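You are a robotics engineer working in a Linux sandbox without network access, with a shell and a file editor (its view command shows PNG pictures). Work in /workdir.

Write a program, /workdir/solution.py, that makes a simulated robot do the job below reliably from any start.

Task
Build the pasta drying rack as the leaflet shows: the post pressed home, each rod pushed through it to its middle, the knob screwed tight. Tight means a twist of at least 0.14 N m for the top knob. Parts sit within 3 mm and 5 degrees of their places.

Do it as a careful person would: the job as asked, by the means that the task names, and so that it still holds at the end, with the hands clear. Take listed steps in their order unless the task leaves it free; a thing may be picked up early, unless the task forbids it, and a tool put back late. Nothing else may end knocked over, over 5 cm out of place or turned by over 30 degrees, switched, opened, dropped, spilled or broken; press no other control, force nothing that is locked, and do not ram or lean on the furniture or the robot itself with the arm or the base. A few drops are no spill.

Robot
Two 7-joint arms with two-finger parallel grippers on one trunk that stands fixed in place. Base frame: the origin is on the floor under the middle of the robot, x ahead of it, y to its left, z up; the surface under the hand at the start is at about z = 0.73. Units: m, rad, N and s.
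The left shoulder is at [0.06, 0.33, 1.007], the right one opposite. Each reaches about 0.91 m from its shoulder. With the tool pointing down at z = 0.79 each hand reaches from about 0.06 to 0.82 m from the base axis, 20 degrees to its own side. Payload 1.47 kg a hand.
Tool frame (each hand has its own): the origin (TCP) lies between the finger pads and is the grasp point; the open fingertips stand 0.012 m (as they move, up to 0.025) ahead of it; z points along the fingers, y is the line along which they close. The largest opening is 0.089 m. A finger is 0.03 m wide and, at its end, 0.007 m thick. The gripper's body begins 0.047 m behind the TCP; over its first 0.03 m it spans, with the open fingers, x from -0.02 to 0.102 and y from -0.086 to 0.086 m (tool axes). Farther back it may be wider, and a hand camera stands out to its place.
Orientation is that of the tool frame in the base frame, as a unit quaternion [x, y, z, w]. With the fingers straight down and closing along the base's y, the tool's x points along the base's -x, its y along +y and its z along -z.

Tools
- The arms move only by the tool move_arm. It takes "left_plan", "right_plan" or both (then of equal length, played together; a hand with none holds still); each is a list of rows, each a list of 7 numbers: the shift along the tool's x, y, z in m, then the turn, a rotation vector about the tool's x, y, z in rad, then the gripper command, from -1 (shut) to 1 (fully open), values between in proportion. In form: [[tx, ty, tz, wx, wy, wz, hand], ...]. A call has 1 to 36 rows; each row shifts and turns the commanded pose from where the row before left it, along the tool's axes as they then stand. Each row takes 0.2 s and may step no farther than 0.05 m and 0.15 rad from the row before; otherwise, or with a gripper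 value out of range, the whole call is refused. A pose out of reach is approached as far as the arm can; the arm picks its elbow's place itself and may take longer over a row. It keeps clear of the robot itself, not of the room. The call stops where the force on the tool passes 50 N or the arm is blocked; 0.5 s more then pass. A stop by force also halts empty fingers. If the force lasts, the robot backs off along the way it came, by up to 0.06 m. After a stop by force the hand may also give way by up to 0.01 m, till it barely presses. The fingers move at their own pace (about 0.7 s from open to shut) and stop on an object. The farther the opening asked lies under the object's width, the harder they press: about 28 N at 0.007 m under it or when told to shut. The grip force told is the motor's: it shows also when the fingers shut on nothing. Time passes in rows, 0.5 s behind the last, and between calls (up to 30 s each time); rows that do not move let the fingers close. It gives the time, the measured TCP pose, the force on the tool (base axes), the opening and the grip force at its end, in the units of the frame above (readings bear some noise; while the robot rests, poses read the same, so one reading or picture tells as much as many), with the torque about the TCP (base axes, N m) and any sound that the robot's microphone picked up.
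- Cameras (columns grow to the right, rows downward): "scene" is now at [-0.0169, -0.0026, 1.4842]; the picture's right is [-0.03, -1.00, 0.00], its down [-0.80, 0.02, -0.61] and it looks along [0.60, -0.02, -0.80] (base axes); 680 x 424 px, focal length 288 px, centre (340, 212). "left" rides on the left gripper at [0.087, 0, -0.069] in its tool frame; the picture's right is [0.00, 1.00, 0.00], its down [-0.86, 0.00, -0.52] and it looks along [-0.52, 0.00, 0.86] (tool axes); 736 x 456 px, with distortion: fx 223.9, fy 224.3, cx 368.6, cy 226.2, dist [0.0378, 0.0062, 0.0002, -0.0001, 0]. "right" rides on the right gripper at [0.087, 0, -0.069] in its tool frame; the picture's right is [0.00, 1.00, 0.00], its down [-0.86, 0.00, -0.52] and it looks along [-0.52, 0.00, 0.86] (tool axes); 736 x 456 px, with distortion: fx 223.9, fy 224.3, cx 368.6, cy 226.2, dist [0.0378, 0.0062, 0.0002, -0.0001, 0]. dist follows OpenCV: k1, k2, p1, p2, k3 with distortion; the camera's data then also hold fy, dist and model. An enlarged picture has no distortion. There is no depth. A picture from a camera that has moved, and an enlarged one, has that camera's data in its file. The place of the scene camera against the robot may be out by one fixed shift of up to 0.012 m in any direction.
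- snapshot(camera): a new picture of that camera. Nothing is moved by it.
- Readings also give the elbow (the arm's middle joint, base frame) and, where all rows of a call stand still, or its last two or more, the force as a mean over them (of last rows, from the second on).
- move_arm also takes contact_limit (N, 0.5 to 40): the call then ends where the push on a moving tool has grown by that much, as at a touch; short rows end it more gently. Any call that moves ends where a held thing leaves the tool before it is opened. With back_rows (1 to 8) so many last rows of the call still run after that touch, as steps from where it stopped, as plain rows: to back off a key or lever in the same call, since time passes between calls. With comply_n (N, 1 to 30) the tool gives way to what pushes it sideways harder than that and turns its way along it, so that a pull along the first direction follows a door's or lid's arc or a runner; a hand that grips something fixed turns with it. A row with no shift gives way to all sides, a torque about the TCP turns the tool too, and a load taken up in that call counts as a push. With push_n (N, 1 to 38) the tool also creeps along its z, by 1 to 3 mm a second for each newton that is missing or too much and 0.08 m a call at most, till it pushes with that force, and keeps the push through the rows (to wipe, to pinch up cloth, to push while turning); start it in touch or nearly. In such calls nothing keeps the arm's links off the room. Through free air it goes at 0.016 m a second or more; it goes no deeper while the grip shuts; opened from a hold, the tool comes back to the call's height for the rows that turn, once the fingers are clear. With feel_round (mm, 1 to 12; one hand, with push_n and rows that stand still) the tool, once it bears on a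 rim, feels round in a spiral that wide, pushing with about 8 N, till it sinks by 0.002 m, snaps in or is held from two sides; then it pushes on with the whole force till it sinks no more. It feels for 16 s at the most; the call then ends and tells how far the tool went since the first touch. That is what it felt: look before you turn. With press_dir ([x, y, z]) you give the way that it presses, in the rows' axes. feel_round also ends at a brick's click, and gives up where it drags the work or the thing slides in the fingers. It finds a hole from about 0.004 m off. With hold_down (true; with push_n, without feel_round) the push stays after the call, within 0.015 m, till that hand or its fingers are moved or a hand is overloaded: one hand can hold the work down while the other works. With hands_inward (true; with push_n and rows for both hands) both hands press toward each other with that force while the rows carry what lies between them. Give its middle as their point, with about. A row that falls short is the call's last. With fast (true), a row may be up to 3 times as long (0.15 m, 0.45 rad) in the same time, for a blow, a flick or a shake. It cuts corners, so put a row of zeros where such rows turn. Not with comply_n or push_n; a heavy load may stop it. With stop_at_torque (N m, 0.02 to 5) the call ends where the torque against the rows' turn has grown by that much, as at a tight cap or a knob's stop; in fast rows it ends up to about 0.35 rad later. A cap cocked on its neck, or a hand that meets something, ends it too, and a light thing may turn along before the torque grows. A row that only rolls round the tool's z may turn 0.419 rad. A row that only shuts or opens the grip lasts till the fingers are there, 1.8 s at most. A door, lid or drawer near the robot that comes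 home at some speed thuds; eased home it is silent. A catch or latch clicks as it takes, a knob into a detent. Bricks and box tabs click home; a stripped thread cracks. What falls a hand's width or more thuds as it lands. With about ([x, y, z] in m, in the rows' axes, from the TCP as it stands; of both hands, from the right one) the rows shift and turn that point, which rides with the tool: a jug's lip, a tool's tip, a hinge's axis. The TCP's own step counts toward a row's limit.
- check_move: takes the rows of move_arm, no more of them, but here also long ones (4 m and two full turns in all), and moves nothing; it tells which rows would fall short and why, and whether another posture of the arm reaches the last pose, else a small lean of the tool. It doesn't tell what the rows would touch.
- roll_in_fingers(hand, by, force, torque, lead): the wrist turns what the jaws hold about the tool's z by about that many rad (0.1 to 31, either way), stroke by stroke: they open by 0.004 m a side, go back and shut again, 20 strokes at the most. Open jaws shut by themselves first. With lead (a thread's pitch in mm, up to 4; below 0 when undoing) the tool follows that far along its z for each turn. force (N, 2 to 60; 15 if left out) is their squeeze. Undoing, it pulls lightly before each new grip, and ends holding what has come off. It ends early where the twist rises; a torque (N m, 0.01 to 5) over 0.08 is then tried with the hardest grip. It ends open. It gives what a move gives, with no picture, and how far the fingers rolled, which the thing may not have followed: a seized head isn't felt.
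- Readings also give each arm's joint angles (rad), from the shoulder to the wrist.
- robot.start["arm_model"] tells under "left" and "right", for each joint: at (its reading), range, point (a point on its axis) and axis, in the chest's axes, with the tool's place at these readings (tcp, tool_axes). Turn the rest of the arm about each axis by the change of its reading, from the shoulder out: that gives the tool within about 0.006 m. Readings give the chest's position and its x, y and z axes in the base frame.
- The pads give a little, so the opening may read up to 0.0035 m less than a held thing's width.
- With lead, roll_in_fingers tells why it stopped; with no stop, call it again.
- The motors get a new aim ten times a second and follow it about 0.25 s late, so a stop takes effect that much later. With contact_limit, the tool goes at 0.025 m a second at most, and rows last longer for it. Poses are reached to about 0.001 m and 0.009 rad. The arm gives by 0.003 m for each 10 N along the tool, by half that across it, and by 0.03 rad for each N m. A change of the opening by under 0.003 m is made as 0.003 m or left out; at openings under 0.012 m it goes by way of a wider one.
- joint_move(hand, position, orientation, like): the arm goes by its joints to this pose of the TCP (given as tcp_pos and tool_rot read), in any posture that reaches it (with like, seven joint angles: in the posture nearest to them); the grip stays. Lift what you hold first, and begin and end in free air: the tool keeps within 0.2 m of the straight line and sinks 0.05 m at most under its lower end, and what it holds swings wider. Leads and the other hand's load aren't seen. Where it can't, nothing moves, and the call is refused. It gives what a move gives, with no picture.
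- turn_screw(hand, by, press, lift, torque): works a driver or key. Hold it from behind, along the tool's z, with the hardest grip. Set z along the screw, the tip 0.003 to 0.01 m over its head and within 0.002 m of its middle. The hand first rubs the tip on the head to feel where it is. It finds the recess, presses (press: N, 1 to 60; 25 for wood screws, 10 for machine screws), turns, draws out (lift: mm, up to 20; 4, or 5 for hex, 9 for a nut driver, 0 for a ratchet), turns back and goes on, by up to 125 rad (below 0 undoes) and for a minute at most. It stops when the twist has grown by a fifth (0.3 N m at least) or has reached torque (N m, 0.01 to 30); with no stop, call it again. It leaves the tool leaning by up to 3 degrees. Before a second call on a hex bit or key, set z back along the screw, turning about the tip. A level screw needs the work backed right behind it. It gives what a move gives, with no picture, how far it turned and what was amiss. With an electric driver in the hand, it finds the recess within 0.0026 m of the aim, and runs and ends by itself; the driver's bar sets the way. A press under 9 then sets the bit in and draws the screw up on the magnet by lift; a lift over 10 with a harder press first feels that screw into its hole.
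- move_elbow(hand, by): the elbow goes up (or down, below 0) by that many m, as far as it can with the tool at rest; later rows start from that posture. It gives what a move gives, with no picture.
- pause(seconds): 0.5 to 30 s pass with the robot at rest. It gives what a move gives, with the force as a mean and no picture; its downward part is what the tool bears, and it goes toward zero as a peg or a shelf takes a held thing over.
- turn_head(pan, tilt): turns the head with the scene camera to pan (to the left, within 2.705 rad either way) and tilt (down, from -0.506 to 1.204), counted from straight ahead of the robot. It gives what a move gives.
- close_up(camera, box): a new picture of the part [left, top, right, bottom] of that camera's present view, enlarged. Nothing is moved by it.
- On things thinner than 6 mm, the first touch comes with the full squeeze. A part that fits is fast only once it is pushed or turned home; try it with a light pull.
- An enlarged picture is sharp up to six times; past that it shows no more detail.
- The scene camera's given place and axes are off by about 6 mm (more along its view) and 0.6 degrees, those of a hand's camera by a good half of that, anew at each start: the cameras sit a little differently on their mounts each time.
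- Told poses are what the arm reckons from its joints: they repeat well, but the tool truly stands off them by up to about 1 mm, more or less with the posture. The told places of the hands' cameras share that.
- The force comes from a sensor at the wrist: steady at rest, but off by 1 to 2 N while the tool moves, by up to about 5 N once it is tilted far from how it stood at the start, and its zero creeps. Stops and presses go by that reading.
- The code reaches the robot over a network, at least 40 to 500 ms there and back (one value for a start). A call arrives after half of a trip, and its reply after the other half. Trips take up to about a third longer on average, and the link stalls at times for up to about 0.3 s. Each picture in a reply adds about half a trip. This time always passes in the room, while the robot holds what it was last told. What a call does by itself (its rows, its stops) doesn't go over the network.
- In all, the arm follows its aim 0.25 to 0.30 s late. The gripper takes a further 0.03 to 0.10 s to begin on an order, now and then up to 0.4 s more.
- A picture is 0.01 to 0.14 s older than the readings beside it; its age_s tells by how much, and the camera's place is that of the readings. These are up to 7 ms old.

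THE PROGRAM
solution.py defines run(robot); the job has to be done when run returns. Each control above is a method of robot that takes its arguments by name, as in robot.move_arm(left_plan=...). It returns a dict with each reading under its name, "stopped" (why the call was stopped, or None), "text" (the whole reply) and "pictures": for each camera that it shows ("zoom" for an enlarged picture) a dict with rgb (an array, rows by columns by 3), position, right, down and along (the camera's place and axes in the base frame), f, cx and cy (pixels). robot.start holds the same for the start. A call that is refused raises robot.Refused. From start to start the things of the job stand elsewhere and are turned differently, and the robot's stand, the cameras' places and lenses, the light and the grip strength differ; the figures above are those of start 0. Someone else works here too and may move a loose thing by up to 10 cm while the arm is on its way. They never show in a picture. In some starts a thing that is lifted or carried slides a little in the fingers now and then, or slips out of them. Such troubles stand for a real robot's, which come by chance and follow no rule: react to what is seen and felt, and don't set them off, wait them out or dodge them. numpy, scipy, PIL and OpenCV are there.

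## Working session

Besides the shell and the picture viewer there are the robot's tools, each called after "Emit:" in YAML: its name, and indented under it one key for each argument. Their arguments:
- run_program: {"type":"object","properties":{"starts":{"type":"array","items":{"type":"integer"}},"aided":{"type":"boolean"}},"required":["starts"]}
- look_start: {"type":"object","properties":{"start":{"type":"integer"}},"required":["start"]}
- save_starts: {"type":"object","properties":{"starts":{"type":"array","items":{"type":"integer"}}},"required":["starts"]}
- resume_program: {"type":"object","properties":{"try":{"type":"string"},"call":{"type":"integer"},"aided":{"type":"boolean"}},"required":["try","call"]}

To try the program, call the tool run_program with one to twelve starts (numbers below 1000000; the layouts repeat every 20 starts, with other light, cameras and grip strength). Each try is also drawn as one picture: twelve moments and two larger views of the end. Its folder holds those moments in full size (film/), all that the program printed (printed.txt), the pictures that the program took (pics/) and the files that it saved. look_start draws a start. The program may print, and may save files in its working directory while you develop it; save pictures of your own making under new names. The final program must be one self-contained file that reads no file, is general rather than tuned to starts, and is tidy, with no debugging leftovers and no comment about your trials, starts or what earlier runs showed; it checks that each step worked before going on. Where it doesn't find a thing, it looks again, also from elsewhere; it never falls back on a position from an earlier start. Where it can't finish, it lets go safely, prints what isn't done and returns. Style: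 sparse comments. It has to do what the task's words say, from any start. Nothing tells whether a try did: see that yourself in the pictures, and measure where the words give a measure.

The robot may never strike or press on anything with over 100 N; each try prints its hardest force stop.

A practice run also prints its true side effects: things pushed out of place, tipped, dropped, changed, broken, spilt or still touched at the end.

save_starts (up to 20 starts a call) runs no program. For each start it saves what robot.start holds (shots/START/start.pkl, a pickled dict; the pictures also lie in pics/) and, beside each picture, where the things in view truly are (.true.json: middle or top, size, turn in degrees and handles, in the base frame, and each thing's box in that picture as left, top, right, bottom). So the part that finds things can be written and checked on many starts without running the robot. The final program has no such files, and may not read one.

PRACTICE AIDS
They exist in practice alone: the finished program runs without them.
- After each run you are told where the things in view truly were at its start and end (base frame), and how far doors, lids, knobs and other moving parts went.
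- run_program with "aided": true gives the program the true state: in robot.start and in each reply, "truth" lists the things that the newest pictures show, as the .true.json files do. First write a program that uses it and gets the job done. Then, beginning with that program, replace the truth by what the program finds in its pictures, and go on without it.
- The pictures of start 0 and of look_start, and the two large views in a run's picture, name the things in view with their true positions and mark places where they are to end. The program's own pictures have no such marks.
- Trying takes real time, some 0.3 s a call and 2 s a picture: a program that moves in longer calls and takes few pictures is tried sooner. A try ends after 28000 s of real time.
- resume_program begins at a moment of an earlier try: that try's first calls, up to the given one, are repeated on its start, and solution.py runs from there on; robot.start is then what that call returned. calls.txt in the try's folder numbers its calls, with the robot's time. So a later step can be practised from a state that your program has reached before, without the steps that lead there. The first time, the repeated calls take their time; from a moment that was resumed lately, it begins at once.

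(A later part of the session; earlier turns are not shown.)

```bash
cd /workdir && sed -n 1,360p dev/p5_job.py
```

```text
NAMES = {LOWER: "lower foot", CROSS: "cross foot", POST: "post", ROD: "rod", KNOB: "knob"}
GOOD_MATCH = 0.6
ELBOW_OUT = [0.86, -0.78, -0.84, 2.18, -0.56, 1.55, 0.2]
ENTRY = 95 * DEG  # the side from which the rods go in
DROOP = 1.4 * DEG  # of a half-inserted rod, from the play in its hole
STEEP, FLAT = 0.2, 0.7  # how far the hand leans out from the rack at a rod
KNOB_HOLD = down(ENTRY - PI + 0.9)
TIGHT = 0.22  # N m, with a margin over what the task asks


def levelled(T):
    return pose(T[:3, 3], rot(between(T[:3, 2], EZ)) @ T[:3, :3])


def backed(T, distance):
    """The tool pose T, drawn back along the fingers."""
    return T @ pose(-EZ * distance)


def raised(T, height):
    return pose(EZ * height) @ T


def lengthwise(p, axis, up):
    """A rod's frame at p: z along axis, y as near to up as can be."""
    side = unit(np.cross(up, axis))
    return pose(p, np.column_stack([side, np.cross(axis, side), axis]))


def rod_hold(along, depth, lean=STEEP):
    """The tool's pose in a rod's frame, with the hand's camera toward z."""
    R = LYING.T @ down(0, lean)
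    return pose(along * EZ - depth * R[:, 2], R)


def hanging(offset):
    """A loose rod's pose in its hole, with its middle this far out."""
    return spin(EX * DROOP * (offset > POST_RADIUS)) @ pose(EZ * offset)


class Bench:
    """Finding, taking and measuring parts round the rack."""

    def __init__(self, robot):
        self.robot = robot
        self.left, self.right = Arm(robot, "left"), Arm(robot, "right")
        self.left.heard = self.right.heard
        self.table = 0.73
        self.rack = self.post = self.knob = self.last_rod = None
        self.built, self.rods = [], {}
        self.eyes = Eyes(robot, {"left": self.left, "right": self.right}, self.rods)

    @property
    def parts(self):
        return [*self.built, *self.rods.values()]

    def from_rack(self, p):
        return (np.asarray(p) - self.rack.T[:3, 3]) * [1, 1, 0]

    def route(self, arm, goal, height):
        """A way to goal that crosses at least this high over the table, and over the rack if that is in the way."""
        if self.post and norm(self.from_rack(np.linspace(arm.aim[:3, 3], goal[:3, 3], 30)), axis=1).min() < 0.17:
            height = max(height, 0.4)
        z = self.table + height
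        return [raised(T, z - T[2, 3]) for T in (arm.aim, goal) if T[2, 3] < z - 0.005] + [goal]

    def wound_up(self, arm):
        """Whether the shoulder nears the end of its range while there is room to turn it over."""
        return not self.post and abs(arm.joints[1]) < 1.4 and abs(arm.joints[0]) > (2.4 if arm.source is None else 3.0)

    def travel(self, arm, goal, height=0.14, **options):
        try:
            arm.go(*self.route(arm, goal, height), **options)
        except Trouble:
            if not self.wound_up(arm):
                raise
        if self.wound_up(arm):
            arm.move(raised(arm.aim, max(self.table + 0.24 - arm.aim[2, 3], 0)))
            arm.take_posture([wrap(arm.joints[0] + PI), -arm.joints[1], wrap(arm.joints[2] + PI), *arm.joints[3:]])
            arm.go(*self.route(arm, goal, height), **options)

    def parking(self, arm):
        return pose(arm.shoulder * [1, 1, 0] + [0.33, 0.12 * np.sign(arm.shoulder[1]), self.table + 0.32], down(0))

    def park(self, *arms):
        for arm in arms:
            if arm.miss(self.parking(arm))[0] > 0.01:
                arm.go(*self.route(arm, self.parking(arm), 0.3))
            if norm(arm.joints - ELBOW_OUT) > 0.3:
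                arm.take_posture(ELBOW_OUT)

    def table_view(self):
        area = [(x, y, self.table) for x in (0.25, 0.85) for y in (-0.7, 0.7)]
        return self.eyes.view("scene", np.array(area))

    def bare_spots(self, radius, own=None):
        """Places on the table and how much bare wood lies round each, the part own aside."""
        view = self.table_view()
        wood, dark, pale = (overhead(view, name, self.table) for name in ("wood", "dark", "pale"))
        bare, cells = wood - dark - pale > 0.4, at_height(self.table)
        if own:
            local = np.abs(carry(inv(own.T), cells) - own.shape.box.mean(0))[..., :2]
            bare |= np.all(local < np.ptp(own.shape.box, axis=0)[:2] / 2 + 0.04, axis=2) & (wood > 0.3)
        room = cv2.distanceTransform(cv2.medianBlur(bare.astype(np.uint8), 5), cv2.DIST_L2, 5) * CELL
        return cells.reshape(-1, 3), np.minimum(room.ravel(), radius)

    def sightings(self, arm, shape):
        """Rough poses of loose parts of a shape: by the head first, then by the hand from several places."""
        if shape is ROD and self.last_rod is not None:
            yield self.last_rod
        self.park(arm)
        found = guesses(self.table_view(), shape, self.table, known=self.parts)
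        if shape is ROD:
            found.sort(key=lambda T: norm(self.from_rack(T[:3, 3])))
        if shape in (LOWER, CROSS):
            found.sort(key=lambda T: -self.likeness([self.eyes.view("scene", corners(shape, T), 0.04)], shape, T))
        yield from found[:4]
        side = np.sign(arm.shoulder[1])
        for x, y in ((0.4, 0.36), (0.5, 0.5), (0.28, 0.25)):
            self.travel(arm, pose((x, y * side, self.table + 0.38), down(0, -0.45)), 0.38)
            yield from guesses(self.eyes.view(arm.side), shape, self.table, known=self.parts)[:3]

    def likeness(self, views, shape, T):
        """How much more the foot at T looks like this one than like the other."""
        other = CROSS if shape is LOWER else LOWER
        return fit_lying(views, shape, T, 15 * MM)[1] - fit_lying(views, other, T, 15 * MM)[1]

    def examine(self, arm, shape, T, grasp):
        """Looks at a sighting from above. Gives the part's pose and the view, or None."""
        distance = 0.19 + np.ptp(shape.box, axis=0).max() / 3
        for _ in range(3):
            centre, hand = middle(shape, T), grasp(T)
            lean = -hand[:3, 2] @ toward(heading(hand[:3, 0])) if shape is KNOB else -0.3
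            self.travel(arm, self.eyes.stand(arm, centre, heading(hand[:3, 0]), lean, distance), rest=1)
            near = guesses(self.eyes.view(arm.side, corners(shape, T), 0.12), shape, self.table, centre, self.parts)
            for T in sorted(near, key=lambda T: norm(middle(shape, T) - centre))[:3]:
                view = self.eyes.view(arm.side, corners(shape, T), 0.025)
                T, share = fit_lying([view], shape, T)
                if share > GOOD_MATCH and (shape not in (LOWER, CROSS) or self.likeness([view], shape, T) > 0):
                    break
            else:
                return None
            if norm(middle(shape, T) - centre) < 0.045:
                return T, view
        return None

    def pick(self, arm, shape, grasp, width, opening=FULL_OPENING):
        """Finds a loose part and takes it by grasp(pose). Gives its pose in the hand."""
        arm.width = opening
        for T in self.sightings(arm, shape):
            for _ in range(3):
                seen = self.examine(arm, shape, T, grasp)
                if not seen:
                    break
                T = seen[0]
                held = self.take(arm, shape, *seen, grasp, width)
                if held is not None:
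                    return held
        raise Trouble(f"no {NAMES[shape]} could be picked up")

    def take(self, arm, shape, T, first_view, grasp, width):
        """Closes in on a part and grips it. Gives its pose in the hand, or None if it has moved or was missed."""
        self.travel(arm, backed(grasp(T), 0.07), 0.07, rest=1)
        body = Body(shape, Frame(T, 0.003, 0.02))
        view = self.eyes.view(arm.side, corners(shape, T))
        fit([(first_view, [body]), (view, [body])], 3 * MM)
        if match(view, body) < GOOD_MATCH:
            return None
        goal, opening = grasp(body.T), arm.width
        stopped = arm.move(backed(goal, 0.05), backed(goal, 0.006 * (shape is ROD)), step=0.02, contact_limit=6)
        if shape is ROD and arm.miss(goal)[0] < 0.009:
            arm.grip(width + 0.0035)  # the fingers are thicker above their tips and must pass the next rod
            stopped = arm.move(goal, step=0.003, contact_limit=6)
        if (stopped and arm.miss(goal)[0] > 3 * MM) or abs(arm.grip(0) - width + 0.0015) > 0.004:
            self.let_go(arm, opening)
            return None
        arm.source = goal
        return inv(arm.tcp) @ body.T

    def in_hand(self, arm, shape, held):
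        """Measures how a held part sits in the fingers."""
        view = self.eyes.view(arm.side, corners(shape, arm.tcp @ held), 0.02)
        body = Body(shape, view.frames[0], Frame(held, [0.006, 0.002, 0.006], 0.05))
        fit([(view, [body])], 8 * MM)
        if arm.opening < 0.005 or match(view, body) < GOOD_MATCH:
            raise Trouble(f"the {NAMES[shape]} has slipped")
        return body.frames[1].T

    def let_go(self, arm, opening=FULL_OPENING):
        arm.grip(opening)
        arm.source = None
        arm.move(backed(arm.aim, 0.06))

    def put_down(self, arm, goal):
        """Sets the held part on the table with the tool at goal."""
        self.travel(arm, raised(goal, 0.04), max(arm.aim[2, 3] - self.table, 0.2), step=0.025, turn=0.1)
        arm.move(raised(goal, -0.012), step=0.004, contact_limit=4)
        self.let_go(arm, arm.opening + 0.008)

    def measure(self, views, extra=(), reach=4 * MM):
        """Fits the rack, and the extra bodies with it. Gives how well the feet match in the best view."""
        self.rack.T = levelled(raised(self.rack.T, self.table - self.rack.T[2, 3]))
        self.rack.restart([0.003, 0.003, 0.001], [0.002, 0.002, 0.03])
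        self.eyes.mount["scene"].restart(0.001, 0.001)
        fit([(view, self.built + list(extra)) for view in views], reach)
        self.eyes.mount["scene"].restart()
        self.rack.restart()
        return max(match(view, foot, [*self.built, *extra]) for view in views for foot in self.built[:2])

    def sight(self, arm, shape, held, views):
        """Measures the rack and a held part together. Gives the part's pose in the hand."""
        for doubt in (1, 3):
            part = Body(shape, Frame(arm.tcp, 0.003 * doubt, 0.03 * doubt), Frame(held))
            feet = self.measure(views, [part], 4 * MM * doubt)
            slide = slide_to_ends(views, part.T, 0.03) if shape is ROD else 0
            if abs(slide) > 4 * MM:
                part.frames[1].T = held @ pose(EZ * slide)
                feet = self.measure(views, [part])
            if min(feet, max(match(view, part, self.built) for view in views)) > GOOD_MATCH:
                return inv(arm.tcp) @ part.T
        raise Trouble(f"the {NAMES[shape]} has slipped" if feet > GOOD_MATCH else "the rack is not where it was")

    def rack_points(self):
        top = 0.36 if self.post else 0.04
        return carry(self.rack.T, [(x, y, z) for x in (-0.12, 0.12) for y in (-0.12, 0.12) for z in (0, top)])

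    def find_rack(self):
        """Looks for the rack afresh, in case it has been shifted."""
        before, wide = self.rack.T.copy(), self.table_view()
        starts = [before]
        for T in guesses(wide, LOWER, self.table, before[:3, 3]):
            turn = wrap(heading(T[:3, 0]) - heading(before[:3, 0]), PI / min(len(self.built), 2))
            starts.append(pose([*T[:2, 3], self.table], rot(EZ * turn) @ before[:3, :3]))
        for start in starts:
            self.rack.T = start
            view = self.eyes.view("scene", self.rack_points(), 0.03)
            self.rack.restart([0.01, 0.01, 0], [0, 0, 0.08])
            fit([(view, self.built)], 12 * MM)
            if self.measure([view]) > GOOD_MATCH:
                return
        self.rack.T = before
        raise Trouble("the rack can't be made out")

    def from_side(self, target, points):
        """A view by the left hand from beside the target."""
        arm, azimuth = self.left, 1.7
        R = down(azimuth - PI / 2) @ rot(-EX * 0.45)
        arm.width = 0.01
        goal = pose(target + 0.19 * toward(azimuth) + 0.14 * EZ - R @ self.eyes.mount[arm.side].T[:3, 3], R)
        if arm.miss(goal)[0] > 0.01:
            self.travel(arm, goal, goal[2, 3] - self.table, rest=2)
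        return self.eyes.view(arm.side, points)

    def free(self, arm):
        """Lays back what the hand carries, or lets go of what it holds in the rack."""
        arm.rest()
        arm.aim = arm.tcp.copy()
        if arm.source is not None and arm.opening > 0.005:
            arm.go(raised(arm.aim, 0.05), step=0.01)
            self.put_down(arm, arm.source)
        elif arm.miss(self.parking(arm))[0] > 0.01:
            self.let_go(arm, min(arm.opening + 0.02, FULL_OPENING))
        arm.source = None

    def recover(self):
        for arm in (self.left, self.right):
            self.free(arm)
            self.park(arm)


class Job(Bench):
    """The leaflet's steps."""

    def foot_grasp(self, arm, T, wish=None):
        """A top grasp beside the notch, with the camera over the notch."""
        yaw = heading(T[:3, 0])

        def cost(azimuth):
            turns = [wrap(azimuth - arm.outward(T[:3, 3]))]
            if wish is not None:
                turns.append(turns[0] + wrap(wish - azimuth, PI))
            return max(np.abs(turns))

        flip = min((0, PI), key=lambda flip: cost(yaw + flip))
        return T @ spin(EZ * flip) @ pose((-0.045, 0, 0.027), down(0))

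    def set_lower_foot(self):
        """Lays the lower foot where both hands reach it and the rods will have room."""
        self.park(self.left, self.right)
        T = next(self.sightings(self.right, LOWER), None)
        if T is None:
            raise Trouble("no lower foot was found")
        cells, room = self.bare_spots(0.17, Body(LOWER, Frame(T)))
        reach = np.maximum(*(norm((cells - arm.shoulder)[:, :2], axis=1) for arm in (self.left, self.right)))
        strain = 0.7 * np.maximum(reach - 0.58, 0) + 3 * np.maximum(norm((cells - self.right.shoulder)[:, :2], axis=1) - 0.6, 0)
        spot = cells[np.argmax(room - strain - 0.15 * norm(cells - T[:3, 3], axis=1))]
        yaw = ENTRY - HOLES[0][1]
        arm = self.left if T[1, 3] > 0 else self.right
        held = self.pick(arm, LOWER, lambda T: self.foot_grasp(arm, T, yaw), 2 * FOOT[1])
        now = heading((arm.tcp @ held)[:3, 0])
        goal = pose(spot, rot(EZ * (now + wrap(yaw - now, PI))))
        self.travel(arm, raised(goal, 0.05) @ inv(held), 0.08, step=0.025, rest=1)
        held = self.in_hand(arm, LOWER, held)
        arm.move(raised(goal, 0.012) @ inv(held), step=0.02)
        arm.move(raised(goal, -0.008) @ inv(held), step=0.003, contact_limit=4)
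        T = levelled(arm.tcp @ held)
        self.let_go(arm)
        self.calibrate(T)

    def calibrate(self, T):
        """Works out how the cameras sit on their mounts, from views of the lower foot."""
        foot = Body(LOWER, Frame(T, 0.008, [0.001, 0.001, 0.04]))
        views = []
        for arm, other in ((self.left, self.right), (self.right, self.left)):
            self.park(other)
            for turn, lean, distance in ((1.6, 0.15, 0.19), (1.6, -0.55, 0.25), (0, -0.2, 0.2), (-1.6, -0.55, 0.25), (-1.6, 0.15, 0.19)):
                with suppress(Trouble):
                    self.travel(arm, self.eyes.stand(arm, T[:3, 3], arm.outward(T[:3, 3]) + turn, lean, distance), 0.08, rest=1)
                views.append(self.eyes.view(arm.side, corners(LOWER, T), 0.02))
        self.park(self.right)
        views.append(self.eyes.view("scene", corners(LOWER, T), 0.03))
        for name, mount in self.eyes.mount.items():
            mount.restart(*((0.01, 0.012) if name == "scene" else (0.005, 0.008)))
        fit([(view, [foot]) for view in views], 15 * MM)
        failed = min(match(view, foot) for view in views) < GOOD_MATCH
        for mount in self.eyes.mount.values():
            mount.T = mount.prior if failed else mount.T
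            mount.restart()
        if failed:
            raise Trouble("the lower foot moved while it was looked at")
        self.rack = foot.frames[0].restart()
        self.table = self.rack.T[2, 3]
        self.built = [foot]

    def mate(self, arm, home, depth):
        """Lowers the held part from depth above home into its seat and presses it."""
        arm.trim(raised(home, depth + 0.003), 0.003)
        arm.move(raised(home, -0.002), step=0.002, contact_limit=5)
        press = [float(v) for v in arm.aim[:3, :3].T @ -EZ]
        if arm.tcp[2, 3] - home[2, 3] > depth - 0.003:
            arm.play([arm.aim] * 3, push_n=15, feel_round=3, press_dir=press)
        arm.play([arm.aim] * 10, push_n=25, press_dir=press)
        arm.aim = arm.tcp.copy()
        if arm.tcp[2, 3] - home[2, 3] > depth / 2:
            raise Trouble("the part did not go into its seat")

    def set_cross_foot(self):
        arm = self.right
        held = self.pick(arm, CROSS, lambda T: self.foot_grasp(arm, T), 2 * FOOT[1])
        outward = toward(arm.outward(self.rack.T[:3, 3]))
        seat = max((spin(EZ * PI / 2), spin(EZ * -PI / 2)), key=lambda S: (self.rack.T @ S @ inv(held))[:3, 0] @ outward)
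        self.travel(arm, raised(self.rack.T @ seat, 0.05) @ inv(held), 0.115, step=0.025, rest=1)
        held = self.in_hand(arm, CROSS, held)
        for height in (0.036, 0.019):
            arm.trim(raised(self.rack.T @ seat, height) @ inv(held))
            held = self.sight(arm, CROSS, held, [self.eyes.view(name, self.rack_points()) for name in (arm.side, "scene")])
        self.mate(arm, self.rack.T @ seat @ inv(held), 0.015)
        self.let_go(arm)
        self.built.append(Body(CROSS, self.rack, Frame(seat, [0.0004, 0.0004, 0], [0, 0, 0.015])))
```

```bash
cd /workdir && sed -n 360,700p dev/p5_job.py
```

```text
    def post_grasp(self, T):
        side = unit(np.cross(T[:3, 2], EZ))
        return pose(carry(T, 0.15 * EZ) + 0.005 * EZ, np.column_stack([T[:3, 2], side, np.cross(T[:3, 2], side)]))

    def set_post(self):
        arm = self.right
        held = self.pick(arm, POST, self.post_grasp, 2 * POST_RADIUS, 0.062)
        top = FOOT[2] * EZ
        outward = toward(arm.outward(self.rack.T[:3, 3]))
        seat = max((pose(top), pose(top, rot(EZ * PI))), key=lambda S: (self.rack.T @ S @ inv(held))[:3, 2] @ outward)
        arm.go(raised(arm.aim, 0.22), raised(self.rack.T @ seat, 0.07) @ inv(held), step=0.025, turn=0.1, rest=1)
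        held = self.in_hand(arm, POST, held)
        mouth = carry(self.rack.T, top)
        area = mouth + np.array([(x, y, z) for x in (-0.04, 0.04) for y in (-0.04, 0.04) for z in (-0.03, 0.1)])
        for height in (0.039, 0.031):
            arm.trim(raised(self.rack.T @ seat, height) @ inv(held))
            views = [self.from_side(mouth, area), self.eyes.view("scene", np.vstack([area, mouth + 0.34 * EZ]))]
            held = self.sight(arm, POST, held, views)
        arm.heard.clear()
        self.mate(arm, self.rack.T @ seat @ inv(held), TENON[2])
        self.let_go(arm)
        self.post = Body(POST, self.rack, Frame(seat))
        self.built.append(self.post)
        arm.go(backed(arm.aim, 0.14))

    def post_top(self):
        return carry(self.post.T, POST_HEIGHT * EZ)

    def post_is_home(self):
        sounds = [line for line in self.right.heard if "snap" in line or "pop" in line]
        return bool(sounds) and "snap" in sounds[-1]

    def press_post(self):
        """Unless it has snapped in, presses the post with a fingertip on either side of its stud."""
        arm = self.right
        self.park(self.left, arm)
        self.find_rack()
        for _ in range(2):
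            if self.post_is_home():
                return
            arm.width = 0.018
            goal = pose(self.post_top() + fingertip(arm.width) * EZ, down(ENTRY - PI))
            self.travel(arm, raised(goal, 0.025), rest=1)
            arm.move(raised(goal, -0.005), step=0.004, contact_limit=4)
            arm.play([arm.aim] * 14, push_n=38)
            proud = arm.tcp[2, 3] - goal[2, 3]
            arm.aim, arm.width = arm.tcp.copy(), 0.024
            arm.go(raised(goal, 0.04))
        if proud > 3.5 * MM and not self.post_is_home():
            raise Trouble("the post will not go home")

    def turn_rack(self, k):
        """The right hand takes the post by its top, turns hole k to the entry side and holds it there."""
        arm = self.right
        turn = wrap(ENTRY - heading(self.post.T[:3, :3] @ toward(HOLES[k][1])), PI)
        top = self.post_top() - 0.012 * EZ
        start, end = pose(top, down(ENTRY - PI - turn)), pose(top, down(ENTRY - PI))
        if arm.miss(start)[0] > 0.01:
            arm.width = 0.065
            self.travel(arm, raised(start, 0.06), 0.38)
            arm.move(start, step=0.02, contact_limit=6)
        else:
            arm.grip(0.048)
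        arm.trim(start)
        if abs(arm.grip(0) - 2 * POST_RADIUS) > 0.003:
            raise Trouble("the post's top was missed")
        arm.move(end, raised(end, -0.002), turn=0.07, rest=1)
        self.rack.T = pose(top, rot(EZ * turn)) @ pose(-top) @ self.rack.T

    def rod_grasp(self, T):
        back = T[:3, 2] * np.sign(T[:3, 2] @ toward(self.left.outward(T[:3, 3]) + 0.5))
        in_comb = abs(T[2, 3] - self.table - 0.024) < 0.006
        hold = rod_hold(-0.025, 0.0165) if in_comb else rod_hold(-0.025, 0.0215, 0.12)
        return lengthwise(T[:3, 3], back, EZ) @ hold

    def feed(self, goal, zero):
        """Slides the held rod along its hole till the tool is at goal, giving way to side loads."""
        arm = self.left
        way = unit(goal[:3, 3] - arm.aim[:3, 3])
        ease, stops = [], 0
        while stops < 5:
            start = ease[0] if ease else arm.aim
            left = (goal[:3, 3] - start[:3, 3]) @ way
            stopped = arm.move(*ease, pose(way * min(left, 0.045)) @ start, step=0.0025, contact_limit=3, rest=3)
            if arm.opening < 0.008:
                break
            if left <= 0.045 and not stopped:
                return True
            stops += bool(stopped)
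            side = np.cross(way, np.cross(arm.force - zero, way))
            shift = unit(side) * (0.5 + 0.3 * min(norm(side), 4)) * MM * (norm(side) > 0.8) - way * 0.002 * bool(stopped)
            ease = [pose(shift) @ arm.aim] if shift.any() else []
        return False

    def enter_rod(self, k):
        """Brings a rod and pushes its tip through hole k."""
        arm = self.left
        held = self.pick(arm, ROD, self.rod_grasp, 2 * ROD_RADIUS, 0.019)
        lay, self.last_rod = arm.tcp @ held, None
        height, angle = HOLES[k]
        hole = lengthwise(height * EZ, toward(angle) * np.sign(self.post.T[:3, :3] @ toward(angle) @ toward(ENTRY)), EZ)
        hole = self.post.frames[1].T @ hole

        def holding(gap):
            """The tool pose with the rod's tip this far before the post."""
            rod = lengthwise(held[:3, 3], held[:3, 2] * np.sign(held[0, 2]), -EZ)
            return self.rack.T @ hole @ pose(EZ * (POST_RADIUS + gap + ROD_HALF)) @ inv(rod)

        over = raised(holding(0.06), 0.03)
        arm.go(raised(arm.aim, 0.012), raised(arm.aim, over[2, 3] - arm.aim[2, 3]), over, holding(0.035), step=0.03, turn=0.12)
        for _ in range(3):
            for gap in (0.025, 0.008):
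                arm.go(holding(gap), step=0.01, rest=2)
                mouth = carry(self.rack.T @ hole, POST_RADIUS * EZ)
                views = [self.eyes.view(arm.side), self.eyes.view(arm.side, np.array([mouth, arm.tcp[:3, 3]]), 0.03),
                         self.eyes.view("scene", np.vstack([self.rack_points(), corners(ROD, arm.tcp @ held)]))]
                held = self.sight(arm, ROD, held, views)
            arm.trim(holding(0.004))
            self.feed(holding(-2 * POST_RADIUS - 0.008), arm.force)
            offset = (inv(self.rack.T @ hole) @ arm.tcp @ held)[2, 3]
            if offset < ROD_HALF + (-0.012 if arm.opening > 0.008 else 0.012):
                arm.source, self.last_rod = None, lay
                self.rods[k] = Body(ROD, self.rack, Frame(hole), Frame(hanging(offset)))
                return
            if arm.opening < 0.008:
                raise Trouble("the rod has slipped")
            arm.move(holding(0.025), step=0.003, contact_limit=15)
        raise Trouble("the rod would not go into its hole")

    def fit_rods(self, views, rods):
        """Measures rods in their holes. Gives how well each matches."""
        for reach in (4 * MM, 10 * MM):
            for rod in rods:
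                seat, slide = rod.frames[2], slide_to_ends(views, rod.T, 0.06, rod)
                seat.T = seat.T @ pose(EZ * slide * (abs(slide) > 3 * MM))
                seat.restart([0.0003, 0.0003, 0.005], [0.015, 0.015, 0])
            self.measure(views, rods, reach)
            for rod in rods:
                rod.frames[2].restart()
            shares = [max(match(view, rod, self.built) for view in views) for rod in rods]
            if min(shares) > GOOD_MATCH:
                break
        return shares

    def rod_offset(self, k, lean):
        """Looks down on the end of rod k. Gives how far its middle stands out of the post, toward the left hand."""
        arm, rod = self.left, self.rods[k]
        clear = rod.T @ rod_hold(ROD_HALF + 0.045, 0.008, lean)
        if arm.miss(clear)[0] < 0.25 and (inv(rod.T) @ arm.aim)[1, 3] < 0.03:
            arm.grip(0.028)
            arm.go(clear, raised(clear, 0.08), step=0.025, rest=1)
        else:
            arm.width = 0.028
            self.travel(arm, raised(clear, 0.08), 0.3, rest=1)
        area = np.vstack([self.rack_points(), corners(ROD, rod.T)])
        share, = self.fit_rods([self.eyes.view(arm.side), self.eyes.view("scene", area, 0.03)], [rod])
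        if share < 0.3:
            del self.rods[k]
        if share < GOOD_MATCH:
            raise Trouble("the rod is not where it was left")
        return rod.frames[2].T[2, 3]

    def straddle(self, T, lean):
        """Brings the open left fingers onto the end of the rod at T."""
        self.left.go(*(T @ rod_hold(ROD_HALF + out, 0.008, lean) for out in (0.045, -0.025)), step=0.025, rest=3)

    def centre_rod(self, k):
        """Takes rod k by its end and pushes it to its middle."""
        arm, rod = self.left, self.rods[k]
        lean = STEEP if k == max(self.rods) else FLAT
        for _ in range(6):
            offset = self.rod_offset(k, lean)
            if abs(offset) < 1.3 * MM:
                return
            axis = chain(rod.frames[:2])
            self.straddle(axis @ hanging(offset), lean)
            zero, held = arm.force, inv(arm.tcp) @ axis @ hanging(offset)
            held[1, 3] -= carry(held, (ROD_HALF - 0.025) * EZ)[1]
            if abs(arm.grip(0) - 2 * ROD_RADIUS) > 0.003:
                continue
            if offset > 2 * POST_RADIUS:
                arm.go(raised(axis @ pose(EZ * offset) @ inv(held), 0.001), step=0.002, rest=3)
            self.feed(axis @ inv(held), zero)
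            rod.frames[2].T = hanging((inv(axis) @ arm.tcp @ held)[2, 3])
        raise Trouble("the rod would not go to its middle")

    def set_rod(self, k):
        self.turn_rack(k)
        if k not in self.rods:
            self.enter_rod(k)
        self.centre_rod(k)

    def check_rods(self):
        """Looks all rods over, and centres again any that have shifted."""
        self.recover()
        self.find_rack()
        rods = dict(self.rods)
        area = np.vstack([corners(body.shape, body.T) for body in self.parts])
        shares = self.fit_rods([self.eyes.view("scene", area)], list(rods.values()))
        good = [k for k, share in zip(rods, shares) if share > 0.4 and abs(rods[k].frames[2].T[2, 3]) < 2.2 * MM]
        strays = [k for k in range(len(HOLES)) if k not in good]
        for k in strays:
            self.set_rod(k)
        if strays:
            self.turn_rack(len(HOLES) - 1)
            self.recover()

    def knob_grasp(self, T):
        """From above; leaning if the rack's rods are near, and so as to right the knob if it lies aslant."""
        centre = middle(KNOB, T)
        lean = np.clip(6 * (0.27 - norm(self.from_rack(centre))), 0, 0.5)
        azimuth = heading(self.from_rack(centre)) if lean else self.right.outward(centre)
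        if not lean and T[2, 2] < 0.99:
            azimuth += wrap(heading(T[:3, 2]) + PI / 2 - azimuth, PI)
        R = down(azimuth, lean)
        return pose(centre + 0.005 * EZ - 0.01 * R[:, 2], R)

    def fetch_knob(self):
        """Gets the knob into the right hand, in line with the fingers. Gives its pose there."""
        arm = self.right
        for _ in range(3):
            held = self.pick(arm, KNOB, self.knob_grasp, 2 * KNOB_RADIUS, 0.06)
            if held[2, 2] < -0.997:
                return held
            centre = middle(KNOB, arm.tcp @ held)
            cells, room = self.bare_spots(0.06)
            reach = norm((cells - arm.shoulder)[:, :2], axis=1)
            cost = np.maximum(0.31 - norm(self.from_rack(cells), axis=1), 0) + np.maximum(np.abs(reach - 0.45) - 0.15, 0)
            spot = cells[np.argmax(room - cost - 0.05 * norm(cells - centre, axis=1))]
            arm.go(backed(arm.aim, 0.08))
            self.put_down(arm, pose(spot + KNOB_HEIGHT / 2 * EZ - centre) @ arm.source)
        raise Trouble("the knob will not stand upright")

    def knob_area(self):
        return self.post_top() + np.array([(x, y, z) for x in (-0.03, 0.03) for y in (-0.03, 0.03) for z in (-0.08, 0.06)])

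    def set_knob(self):
        """Brings the knob and leaves it on its stud."""
        arm = self.right
        held = self.fetch_knob()

        def holding(height):
            return pose(self.post_top() + height * EZ - KNOB_HOLD @ held[:3, 3], KNOB_HOLD)

        self.travel(arm, holding(0.026), 0.4, step=0.03, rest=1)
        held = self.in_hand(arm, KNOB, held)
        for _ in range(3):
            for height in (0.022, 0.017):
                arm.trim(holding(height))
                views = [self.from_side(self.post_top(), self.knob_area()), self.eyes.view("scene", self.knob_area()),
                         self.eyes.view("scene", self.rack_points())]
                held = self.sight(arm, KNOB, held, views)
            if held[2, 2] > -np.cos(5 * DEG):
                raise Trouble("the knob has tilted in the fingers")
            arm.trim(holding(0.015))
            arm.move(holding(0.0), step=0.0015, contact_limit=3)
            gap = (arm.tcp @ held)[2, 3] - self.post_top()[2]
            if gap < STUD_HEIGHT - 2.5 * MM:
                arm.grip(0.048)
                arm.source = None
                self.knob = Body(KNOB, self.rack, Frame(pose(EZ * (FOOT[2] + POST_HEIGHT))), Frame(pose(EZ * gap)))
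                return
        raise Trouble("the knob would not go onto its stud")

    def knob_gap(self):
        """Measures how far the knob stands above the post."""
        views = [self.eyes.view("scene", self.knob_area()), self.eyes.view("scene", self.rack_points())]
        seat = self.knob.frames[2].restart([0.0003, 0.0003, 0.005], [0.03, 0.03, 0])
        self.measure(views, [self.knob], 6 * MM)
        seat.restart()
        if match(views[0], self.knob, self.built) < 0.45:
            self.knob = None
            raise Trouble("the knob is not on the post")
        return seat.T[2, 3]

    def screw_knob(self):
        """Screws the knob down and tight, while the left fingers keep the top rod from swinging round."""
        arm, top = self.right, len(HOLES) - 1
        if self.knob is None:
            self.set_knob()
        gap = self.knob_gap()
        goal = pose(self.post_top() + (gap + KNOB_HEIGHT - 0.001) * EZ, KNOB_HOLD)
        if arm.miss(goal)[0] > 0.01:
            arm.width = 0.06
            self.travel(arm, raised(goal, 0.025), 0.4)
            arm.move(goal, step=0.02, contact_limit=6)
        arm.trim(goal)
        self.rod_offset(top, FLAT)
        self.straddle(self.rods[top].T, FLAT)
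        self.left.grip(0.017)
        stiff = any(arm.roll(5 * PI, 0.1) for _ in range(4))
        self.knob.frames[2].T = pose(EZ * (arm.tcp[2, 3] - goal[2, 3] + gap))
        if self.knob_gap() > 2.5 * MM:
            if stiff:
                arm.roll(-5 * PI, 0.3)
            raise Trouble("the knob did not run down its thread")
        if not any(arm.roll(1.0, torque) for torque in (TIGHT, TIGHT, 0.8 * TIGHT)):
            raise Trouble("the knob did not come tight")

    def steps(self):
        yield "lay the lower foot", self.set_lower_foot, ()
        yield "fit the cross foot", self.set_cross_foot, ()
        yield "stand the post in the feet", self.set_post, ()
        yield "press the post home", self.press_post, ()
        for k in range(len(HOLES)):
            yield f"rod {k + 1}", self.set_rod, (k,)
        yield "check the rods", self.check_rods, ()
        yield "check the post", self.press_post, ()
        yield "screw the knob tight", self.screw_knob, ()
        yield "look the rack over", self.check_rods, ()

    def attempt(self, name, step, arguments):
        for again in range(5):
            try:
                if again:
                    self.recover()
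                if again and self.rack:
                    self.find_rack()
                step(*arguments)
                return True
            except (Trouble, self.robot.Refused) as trouble:
                print(f"{name}: {trouble}")
        return False

    def work(self, first=0):
        steps = list(self.steps())[first:]
        while steps and self.attempt(*steps[0]):
            steps.pop(0)
        if not steps:
            print("the rack is built")
            return
        for arm in (self.left, self.right):
            with suppress(Trouble, self.robot.Refused):
                self.free(arm)
                self.park(arm)
        print("not done:", ", ".join(name for name, _, _ in steps))


def run(robot):
    Job(robot).work()
```

```bash
cd /workdir && cat dev/dbg0.py dev/dbg1.py dev/x2.py dev/kin.py dev/ds.py; cat lg.sh; ls; ls runs 2>/dev/null | tail -30
```

```text
import pickle as _pk, time as _time
from PIL import Image as _Image
np.set_printoptions(precision=4, suppress=True, linewidth=200)
_LOG = None
def log(*a):
    global _LOG
    if _LOG is None: _LOG = open('log.txt', 'w')
    print(*a, file=_LOG); _LOG.flush()
class Spy:
    def __init__(s, r): s.r = r; s.start = r.start; s.Refused = r.Refused; s.n = 0; s.last = r.start; s.npic = 0; s.truth = r.start.get('truth')
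    def __getattr__(s, name):
        f = getattr(s.r, name)
        def call(**kw):
            s.n += 1
            try: r = f(**kw)
            except s.r.Refused as e:
                log(f'#{s.n} {name} REFUSED {e}'); raise
            if r.get('truth'): s.truth = r['truth']
            if name in ('snapshot', 'close_up'):
                s.npic += 1
                log(f"#{s.n} pic{s.npic} {kw['camera']}")
            elif name == 'check_move':
                log(f'#{s.n} check', r['text'])
            else:
                s.last = r
                hs = [h for h in ('left', 'right') if h + '_plan' in kw or kw.get('hand') == h] or ['left', 'right']
                known = ('tcp_pos','tool_rot','contact_force','mean force','wrist_torque','opening','finger_force','joint angles','elbow','chest ','head pan','joints allow')
                extra = [l for l in r['text'].split('\n') if not any(k in l.split(':')[0] for k in known) and not l.startswith('t:')]
                for h in hs:
                    o = ' '.join(f'{k}={np.round(v, 2) if k in ("press_dir", "by") else v}' for k, v in kw.items() if not k.endswith('_plan') and k not in ('position', 'orientation', 'like', 'hand'))
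                    extra = [e.replace('the force on the tool changed by as much as was asked; the commanded pose now lies on the row\'s line, as far along as the tool got', 'touch') for e in extra]
                    log(f"#{s.n} t={r['t']} {name if name != 'move_arm' else ''} {h[0].upper()} n={len(kw.get(h + '_plan', []))} {o or ''} p={r[h + '_tcp_pos']} F={r.get(h + '_mean force', r[h + '_contact_force'])} T={r[h + '_wrist_torque']} op={r[h + '_opening']}/{r[h + '_finger_force']} q={[round(v, 1) for v in r[h + '_joint angles']]} ey={r[h + '_elbow'][1]:.2f} {extra or ''}")
            return r
        return call

_n = [0]
_fit = fit
def fit(scenes, reach=8 * MM):
    _fit(scenes, reach); _last[:] = [scenes]
_last = [None]
def show(tag, scenes=None):
    scenes = scenes or _last[0]
    _n[0] += 1
    for k, (v, b) in enumerate(scenes):
        draw(v, b, f'd{_n[0]:03d}_{tag}_{k}.jpg')
    log(f'  d{_n[0]:03d}', tag, [[round(float(match(v, x, b)), 2) for x in (b if len(b) < 5 else b[:3] + b[-1:])] for v, b in scenes])
def _hook(cls, name, after):
    if not hasattr(cls, name): return
    f = getattr(cls, name)
    def g(self, *a, **k):
        try: r = f(self, *a, **k)
        except Trouble as e:
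            log('  TROUBLE in', name, e)
            if _last[0] and name in ('in_hand', 'calibrate', 'sight', 'rod_offset', 'find_rack', 'knob_gap'): show('bad_' + name)
            raise
        after(self, r, *a, **k); return r
    setattr(cls, name, g)
def _ex(self, r, arm, shape, *a):
    log('  examine', NAMES[shape], None if r is None else (six(r[0]), middle(shape, r[0])))
    if r is None and _last[0]: show('bad_examine')
def _truth(self, word, near):
    t = self.robot.truth
    if t:
        c = [x['centre'] for x in t if word in x['name']]
        if c: return min(c, key=lambda p: norm(np.subtract(p, near)))
_hook(Job, 'examine', _ex)
_hook(Job, 'take', lambda self, r, arm, shape, *a: (log('  held', None if r is None else six(r)), show('take' if r is not None else 'bad_take')))
_hook(Job, 'in_hand', lambda self, r, arm, shape, held, *a, **k: (log('  in hand', six(inv(held) @ r)), show('inhand')))
_hook(Job, 'sight', lambda self, r, arm, shape, held, *a, **k: (log('  sight: held moved', six(inv(held) @ r), 'rack', six(self.rack.T)), show('sight')))
_hook(Job, 'rod_offset', lambda self, r, k, *a: (log('  rod offset', k, six(self.rods[k].frames[2].T), 'at', self.rods[k].T[:3, 3], 'rack', six(self.rack.T), 'true', _truth(self, 'drying rod', self.rods[k].T[:3, 3])), show('offset')))
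_hook(Job, 'fit_rods', lambda self, r, views, rods: len(rods) > 1 and (log('  all rods', np.array([x.frames[2].T[2, 3] * 1000 for x in rods]).round(1), np.round(r, 2)), show('rods')))
_hook(Job, 'knob_gap', lambda self, r: (log('  knob gap', six(self.knob.frames[2].T)), show('gap')))
_hook(Job, 'find_rack', lambda self, r: (log('  find rack', six(self.rack.T)), show('rack')))
_hook(Job, 'calibrate', lambda self, r, *a: (log('  calib', six(self.rack.T), {n: six(inv(self.eyes.nominal[n]) @ m.T) for n, m in self.eyes.mount.items()}), log('  calib', [round(float(match(v, b[0])), 2) for v, b in _last[0]])))
_hook(Job, 'mate', lambda self, r, arm, home, *a, **k: log('  mate end', six(inv(home) @ arm.tcp)))
_hook(Arm, 'trim', lambda self, r, goal, *a, **k: log('  trim', six(inv(goal) @ self.tcp)))

_G = dict(LOWER=LOWER, CROSS=CROSS, POST=POST, ROD=ROD, KNOB=KNOB, Frame=Frame, Body=Body, Arm=Arm, Eyes=Eyes, Job=Job)
def save_job(job, path):
    class P(_pk.Pickler):
        def persistent_id(s, o):
            if o is job.robot: return 'robot'
            for k, v in _G.items():
                if o is v: return k
    with open(path, 'wb') as f: P(f, 4).dump(job)
def load_job(robot, path):
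    class U(_pk.Unpickler):
        def persistent_load(s, k): return robot if k == 'robot' else _G[k]
    job = U(open(path, 'rb')).load()
    return job
_attempt = Job.attempt
def _att(self, name, *a):
    for arm in (self.left, self.right): arm.reply = {k: v for k, v in arm.reply.items() if k != 'pictures'}
    i = [s[0] for s in self.steps()].index(name)
    log(f'== step {i} {name} after call {self.robot.n} cpu {_time.process_time():.0f} wall {_time.time() - _t0:.0f}')
    save_job(self, f'ck{i:02d}.pkl')
    return _attempt(self, name, *a)
Job.attempt = _att
_t0 = _time.time()
_run = run
RESUME = None
def run(robot):
    import traceback
    try:
        robot = Spy(robot)
        if RESUME:
            job = load_job(robot, f'/workdir/runs/{RESUME[0]}/ck{RESUME[1]:02d}.pkl')
            robot.n = RESUME[2]
            if len(RESUME) > 3: RESUME[3](job)
            else: job.work(RESUME[1])
        else: _run(robot)
        log(f'== end cpu {_time.process_time():.0f} wall {_time.time() - _t0:.0f}')
    except Exception:
        log(traceback.format_exc()); print(traceback.format_exc()[-600:])
def exp(job):
    r = job.robot
    job.rods = job.eyes.rods = dict(enumerate(job.built[3:])); job.built = job.built[:3]
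    job.built[1].frames[1].restart([0.0004, 0.0004, 0], [0, 0, 0.015])
    for a in (job.left, job.right):
        a.read(r.start); a.aim = a.tcp.copy()
    job.right.width = 0; job.left.width = 0.01
    job.right.grip(0.048)
    job.knob = Body(KNOB, job.rack, Frame(pose(EZ * (FOOT[2] + POST_HEIGHT))), Frame(pose(EZ * 0.0075)))
    job.work(15)
    r.snapshot(camera='scene')
RESUME = ('016_start6', 13, 668, exp)
import numpy as np,pickle
from scipy.spatial.transform import Rotation as Rot
from scipy.optimize import least_squares
def rv(w): return Rot.from_rotvec(np.asarray(w,float)).as_matrix()
def logr(R): return Rot.from_matrix(R).as_rotvec()
def rz(a): return rv([0,0,a])
DOWN=np.diag([-1.,1,-1])
S=pickle.load(open('/workdir/shots/0/start.pkl','rb'))
def rod(a,t):
    K=np.array([[0,-a[2],a[1]],[a[2],0,-a[0]],[-a[1],a[0],0]])
    return np.eye(3)+np.sin(t)*K+(1-np.cos(t))*K@K
def fk(h,q):
    m=S['arm_model'][h];R=np.eye(3);t=np.array([0,0,1.007]);P=[];A=[]
    for i in range(7):
        p=np.array(m['point'][i]);a=np.array(m['axis'][i]);a=a/np.linalg.norm(a)
        P.append(R@p+t);A.append(R@a)
        Q=rod(a,q[i]-m['at'][i]);t=t+R@(p-Q@p);R=R@Q
    return R@np.array(m['tcp'])+t,R@np.array(m['tool_axes']).T,np.array(P),np.array(A)
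RNG=np.array(S['arm_model']['left']['range'])
def ik(h,p,R,q,it=40):
    q=np.array(q,float)
    for k in range(it):
        t,Q,P,A=fk(h,q)
        e=np.r_[p-t,0.3*logr(R@Q.T)]
        if np.linalg.norm(e)<1e-4: break
        J=np.vstack([np.cross(A,t-P).T,0.3*A.T])
        d=J.T@np.linalg.solve(J@J.T+1e-4*np.eye(6),e)
        q+=d*min(1,0.5/np.abs(d).max())
    else: return None
    q=(q-RNG.mean(1)+np.pi)%(2*np.pi)-np.pi+RNG.mean(1)
    return q
def margin(q): return np.minimum(q-RNG[:,0],RNG[:,1]-q).min()
def sols(h,p,R,n=60,seed=0):
    rs=np.random.RandomState(seed);out=[]
    for i in range(n):
        q=ik(h,np.array(p),R,rs.uniform(RNG[:,0],RNG[:,1]))
        if q is not None and margin(q)>0: out.append(q)
    return out
def tool(az,tilt):
    # az: azimuth of the camera side; tilt>0: fingers point away from the camera side
    return rz(az-np.pi)@rv([0,-tilt,0])@DOWN
if __name__=='__main__':
    np.set_printoptions(precision=2,suppress=True,linewidth=200)
    def show(h,p,R,k=5):
        s=[q for q in sols(h,p,R,120) if abs(q[4])<2.2 and fk(h,q)[2][3][2]>0.95]
        print(h,p,len(s))
        s.sort(key=lambda q:-margin(q))
        for q in s[:1]+s[len(s)//3:][:1]+s[2*len(s)//3:][:1]: print('   ',q,'m %.2f'%margin(q),'elbow',fk(h,q)[2][3],'wrist',fk(h,q)[2][4])
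    print(tool(np.pi,0.4))
    for p in [(0.335,0.464,0.765),(0.335,0.33,0.765),(0.335,0.224,0.765),(0.385,0.074,0.765),(0.535,0.024,0.765),(0.535,0.364,0.765)]:
        show('left',p,tool(np.pi,0.4))
import re,sys,glob,json,pickle,numpy as np,cv2,importlib.util,copy
def load_mod(path='/workdir/solution.py'):
    spec=importlib.util.spec_from_file_location('solution',path); m=importlib.util.module_from_spec(spec); sys.modules['solution']=m; spec.loader.exec_module(m); return m
def job_of(m,path):
    class U(pickle.Unpickler):
        def persistent_load(s,k): return None if k=='robot' else getattr(m,k)
        def find_class(s,mod,name):
            if hasattr(m,name) and not mod.startswith(('numpy','builtins','scipy')): return getattr(m,name)
            return super().find_class(mod,name)
    return U(open(path,'rb')).load()
def pic_of(d,k,_c={}):
    if d not in _c: _c[d]=sorted(glob.glob(d+'/pics/*_zoom.png'),key=lambda f:int(f.split('/')[-1].split('_')[0]))
    f=_c[d][k-1]; p=json.load(open(f[:-3]+'json')); p['rgb']=cv2.imread(f)[...,::-1].copy(); return p
def nums(s): return np.array(re.findall(r'-?\d+\.?\d*(?:e[-+]\d+)?',s),float)
def offsets(m,runs):
    "yields (tag, job, k, [(name,pic)], true offset, logged offset)"
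    for d in runs:
        pics=[];step=0
        cks=sorted(glob.glob(d+'/ck*.pkl'))
        for l in open(d+'/log.txt'):
            x=re.match(r'#(\d+) pic(\d+) (\w+)',l)
            if x: pics.append((x.group(3),int(x.group(2)))); call=x.group(1)
            if l.startswith('== step'): step=int(l.split()[2])
            x=re.match(r'  rod offset (\d) \[(.*?)\] at \[(.*?)\] rack \[(.*?)\] true \[(.*?)\]',l)
            if x and step+1<len(cks):
                k=int(x.group(1)); job=job_of(m,cks[step+1]); r=nums(x.group(4))
                job.rack.T=m.pose(r[:3]/1000,m.rot(r[3:]*m.DEG))
                rod=job.rods[k]; axis=m.chain(rod.frames[:2])
                true=(nums(x.group(5))-axis[:3,3])@axis[:3,2]
                yield d[-10:]+'#'+call,job,k,[(n,pic_of(d,i)) for n,i in pics[-2:]],true,nums(x.group(2))[2]/1000
def view_of(m,job,name,pic,left=None):
    e=job.eyes
    stance=m.Frame(m.camera_pose(pic)@m.inv(e.nominal[name]),0.5*m.MM,0.001)
    hands=[m.Body(m.Gripper(0.036),m.Frame(m.pose(job.post_top()-0.012*m.EZ,m.down(m.ENTRY-m.PI))))]
    if left is not None: hands.append(m.Body(m.Gripper(0.028),m.Frame(m.camera_pose(left)@m.inv(e.nominal['left']))))
    return m.View(pic,[stance,e.mount[name]],e.table[name],[*hands,*job.rods.values()])
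#!/bin/bash
# lg.sh run from to
d=$(ls -d /workdir/runs/$1* | head -1); awk -v a=${2:-0} -v b=${3:-99999} '{ if (match($0,/^#[0-9]+/)) n=substr($0,2,RLENGTH-1)+0; if (n>=a && n<=b) print }' $d/log.txt | grep -v '^#[0-9]* pic' | sed 's/array(//g; s/, /,/g; s/  */ /g' | cut -c1-${4:-330}
dev
dev_old1
dev_old2
lg.sh
m.png
mont.py
pics
runs
shots
solution.py
start0
009_start7
010_start7
011_start7
012_start7
013_start7
014_start7
015_start0
015_start1
015_start7
016_start0
016_start1
016_start6
016_start7
017_start6
018_start6
019_start6
020_start6
021_start0
021_start1
021_start11
021_start14
021_start15
021_start19
021_start2
021_start3
021_start4
021_start5
021_start8
021_start9
022_start0
```

View /workdir/start0/pics/000_scene.png

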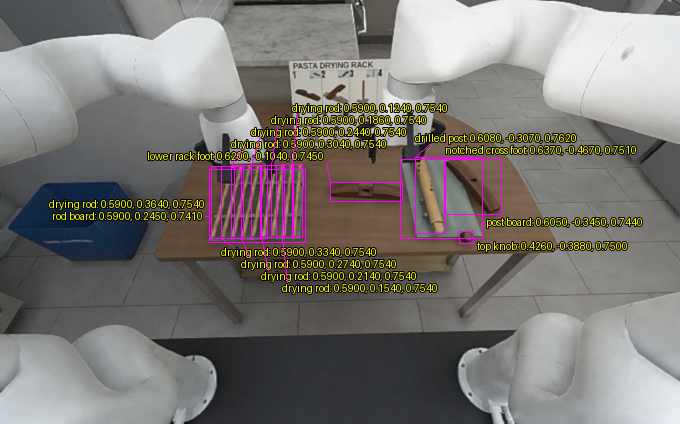

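```bash
cd /workdir && ls runs/021_start2 | head -20; ls runs/021_start2/film; cat runs/021_start2/printed.txt; python3 - <<'E'
import pickle,numpy as np
S=pickle.load(open('shots/0/start.pkl','rb'))
print(S.keys())
for k,v in S['arm_model'].items():
    print(k); 
    for a,b in v.items(): print('  ',a,np.round(b,3).tolist())
E
cat runs/021_start2/log.txt | grep '== '
```

```text
calls.txt
ck00.pkl
ck01.pkl
ck02.pkl
ck03.pkl
ck04.pkl
ck05.pkl
ck06.pkl
ck07.pkl
ck08.pkl
ck09.pkl
ck10.pkl
ck11.pkl
ck12.pkl
ck13.pkl
ck14.pkl
ck15.pkl
ck16.pkl
d001_take_0.jpg
d001_take_1.jpg
00_0s.png
01_49s.png
02_113s.png
03_183s.png
04_293s.png
05_456s.png
06_703s.png
07_865s.png
08_1069s.png
09_1318s.png
10_1708s.png
11_2100s.png
rod 1: the left hand fell short by 0.046 m (stopped in row 7 (left hand): the held thing left the tool; the commanded pose is now the measured one)
rod 1: the left hand fell short by 0.413 m (out of reach)
rod 2: the rod would not go to its middle
rod 2: the rod would not go to its middle
rod 3: the rod has slipped
rod 7: the rod would not go to its middle
the rack is built
dict_keys(['stopped', 'text', 't', 'left_tcp_pos', 'left_tool_rot', 'left_contact_force', 'left_wrist_torque', 'left_opening', 'left_finger_force', 'left_joint angles', 'left_elbow', 'right_tcp_pos', 'right_tool_rot', 'right_contact_force', 'right_wrist_torque', 'right_opening', 'right_finger_force', 'right_joint angles', 'right_elbow', 'chest position', 'chest axes', 'head pan, tilt', 'pictures', 'arm_model'])
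left
   at [0.682, -0.3, -0.261, 2.136, -0.079, 1.297, -2.687]
   range [[-3.054, 3.054], [-2.025, 2.059], [-3.054, 3.054], [-0.052, 3.159], [-3.054, 3.054], [-1.658, 3.107], [-3.054, 3.054]]
   point [[0.06, 0.33, 0.0], [0.06, 0.33, 0.0], [-0.007, 0.385, 0.28], [0.039, 0.365, 0.295], [0.357, 0.216, 0.277], [0.357, 0.216, 0.277], [0.425, 0.183, 0.18]]
   axis [[0.0, 0.0, -1.0], [0.63, 0.776, 0.0], [0.23, -0.186, -0.955], [0.418, 0.905, -0.076], [-0.865, 0.422, 0.271], [0.439, 0.899, -0.0], [0.0, 0.0, 1.0]]
== step 0 lay the lower foot after call 0 cpu 0 wall 0
== step 1 fit the cross foot after call 54 cpu 5 wall 98
== step 2 stand the post in the feet after call 77 cpu 8 wall 144
== step 3 press the post home after call 106 cpu 12 wall 208
== step 4 rod 1 after call 111 cpu 13 wall 220
== step 5 rod 2 after call 241 cpu 28 wall 561
== step 6 rod 3 after call 397 cpu 39 wall 1044
== step 7 rod 4 after call 600 cpu 68 wall 1670
== step 8 rod 5 after call 642 cpu 72 wall 1803
== step 9 rod 6 after call 690 cpu 76 wall 1977
== step 10 rod 7 after call 730 cpu 79 wall 2116
== step 11 rod 8 after call 844 cpu 89 wall 2468
== step 12 rod 9 after call 997 cpu 113 wall 3003
== step 13 check the rods after call 1127 cpu 134 wall 3477
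== step 14 check the post after call 1140 cpu 135 wall 3507
== step 15 screw the knob tight after call 1142 cpu 137 wall 3510
== step 16 look the rack over after call 1178 cpu 139 wall 3775
== end cpu 141 wall 3790Traceback (most recent call last):
  File "<stdin>", line 6, in <module>
    return _wrapfunc(a, 'round', decimals=decimals, out=out)
    return _wrapit(obj, method, *args, **kwds)
    result = getattr(arr, method)(*args, **kwds)
numpy._core._exceptions._UFuncOutputCastingError: Cannot cast ufunc 'multiply' output from dtype('float64') to dtype('bool') with casting rule 'same_kind'
```

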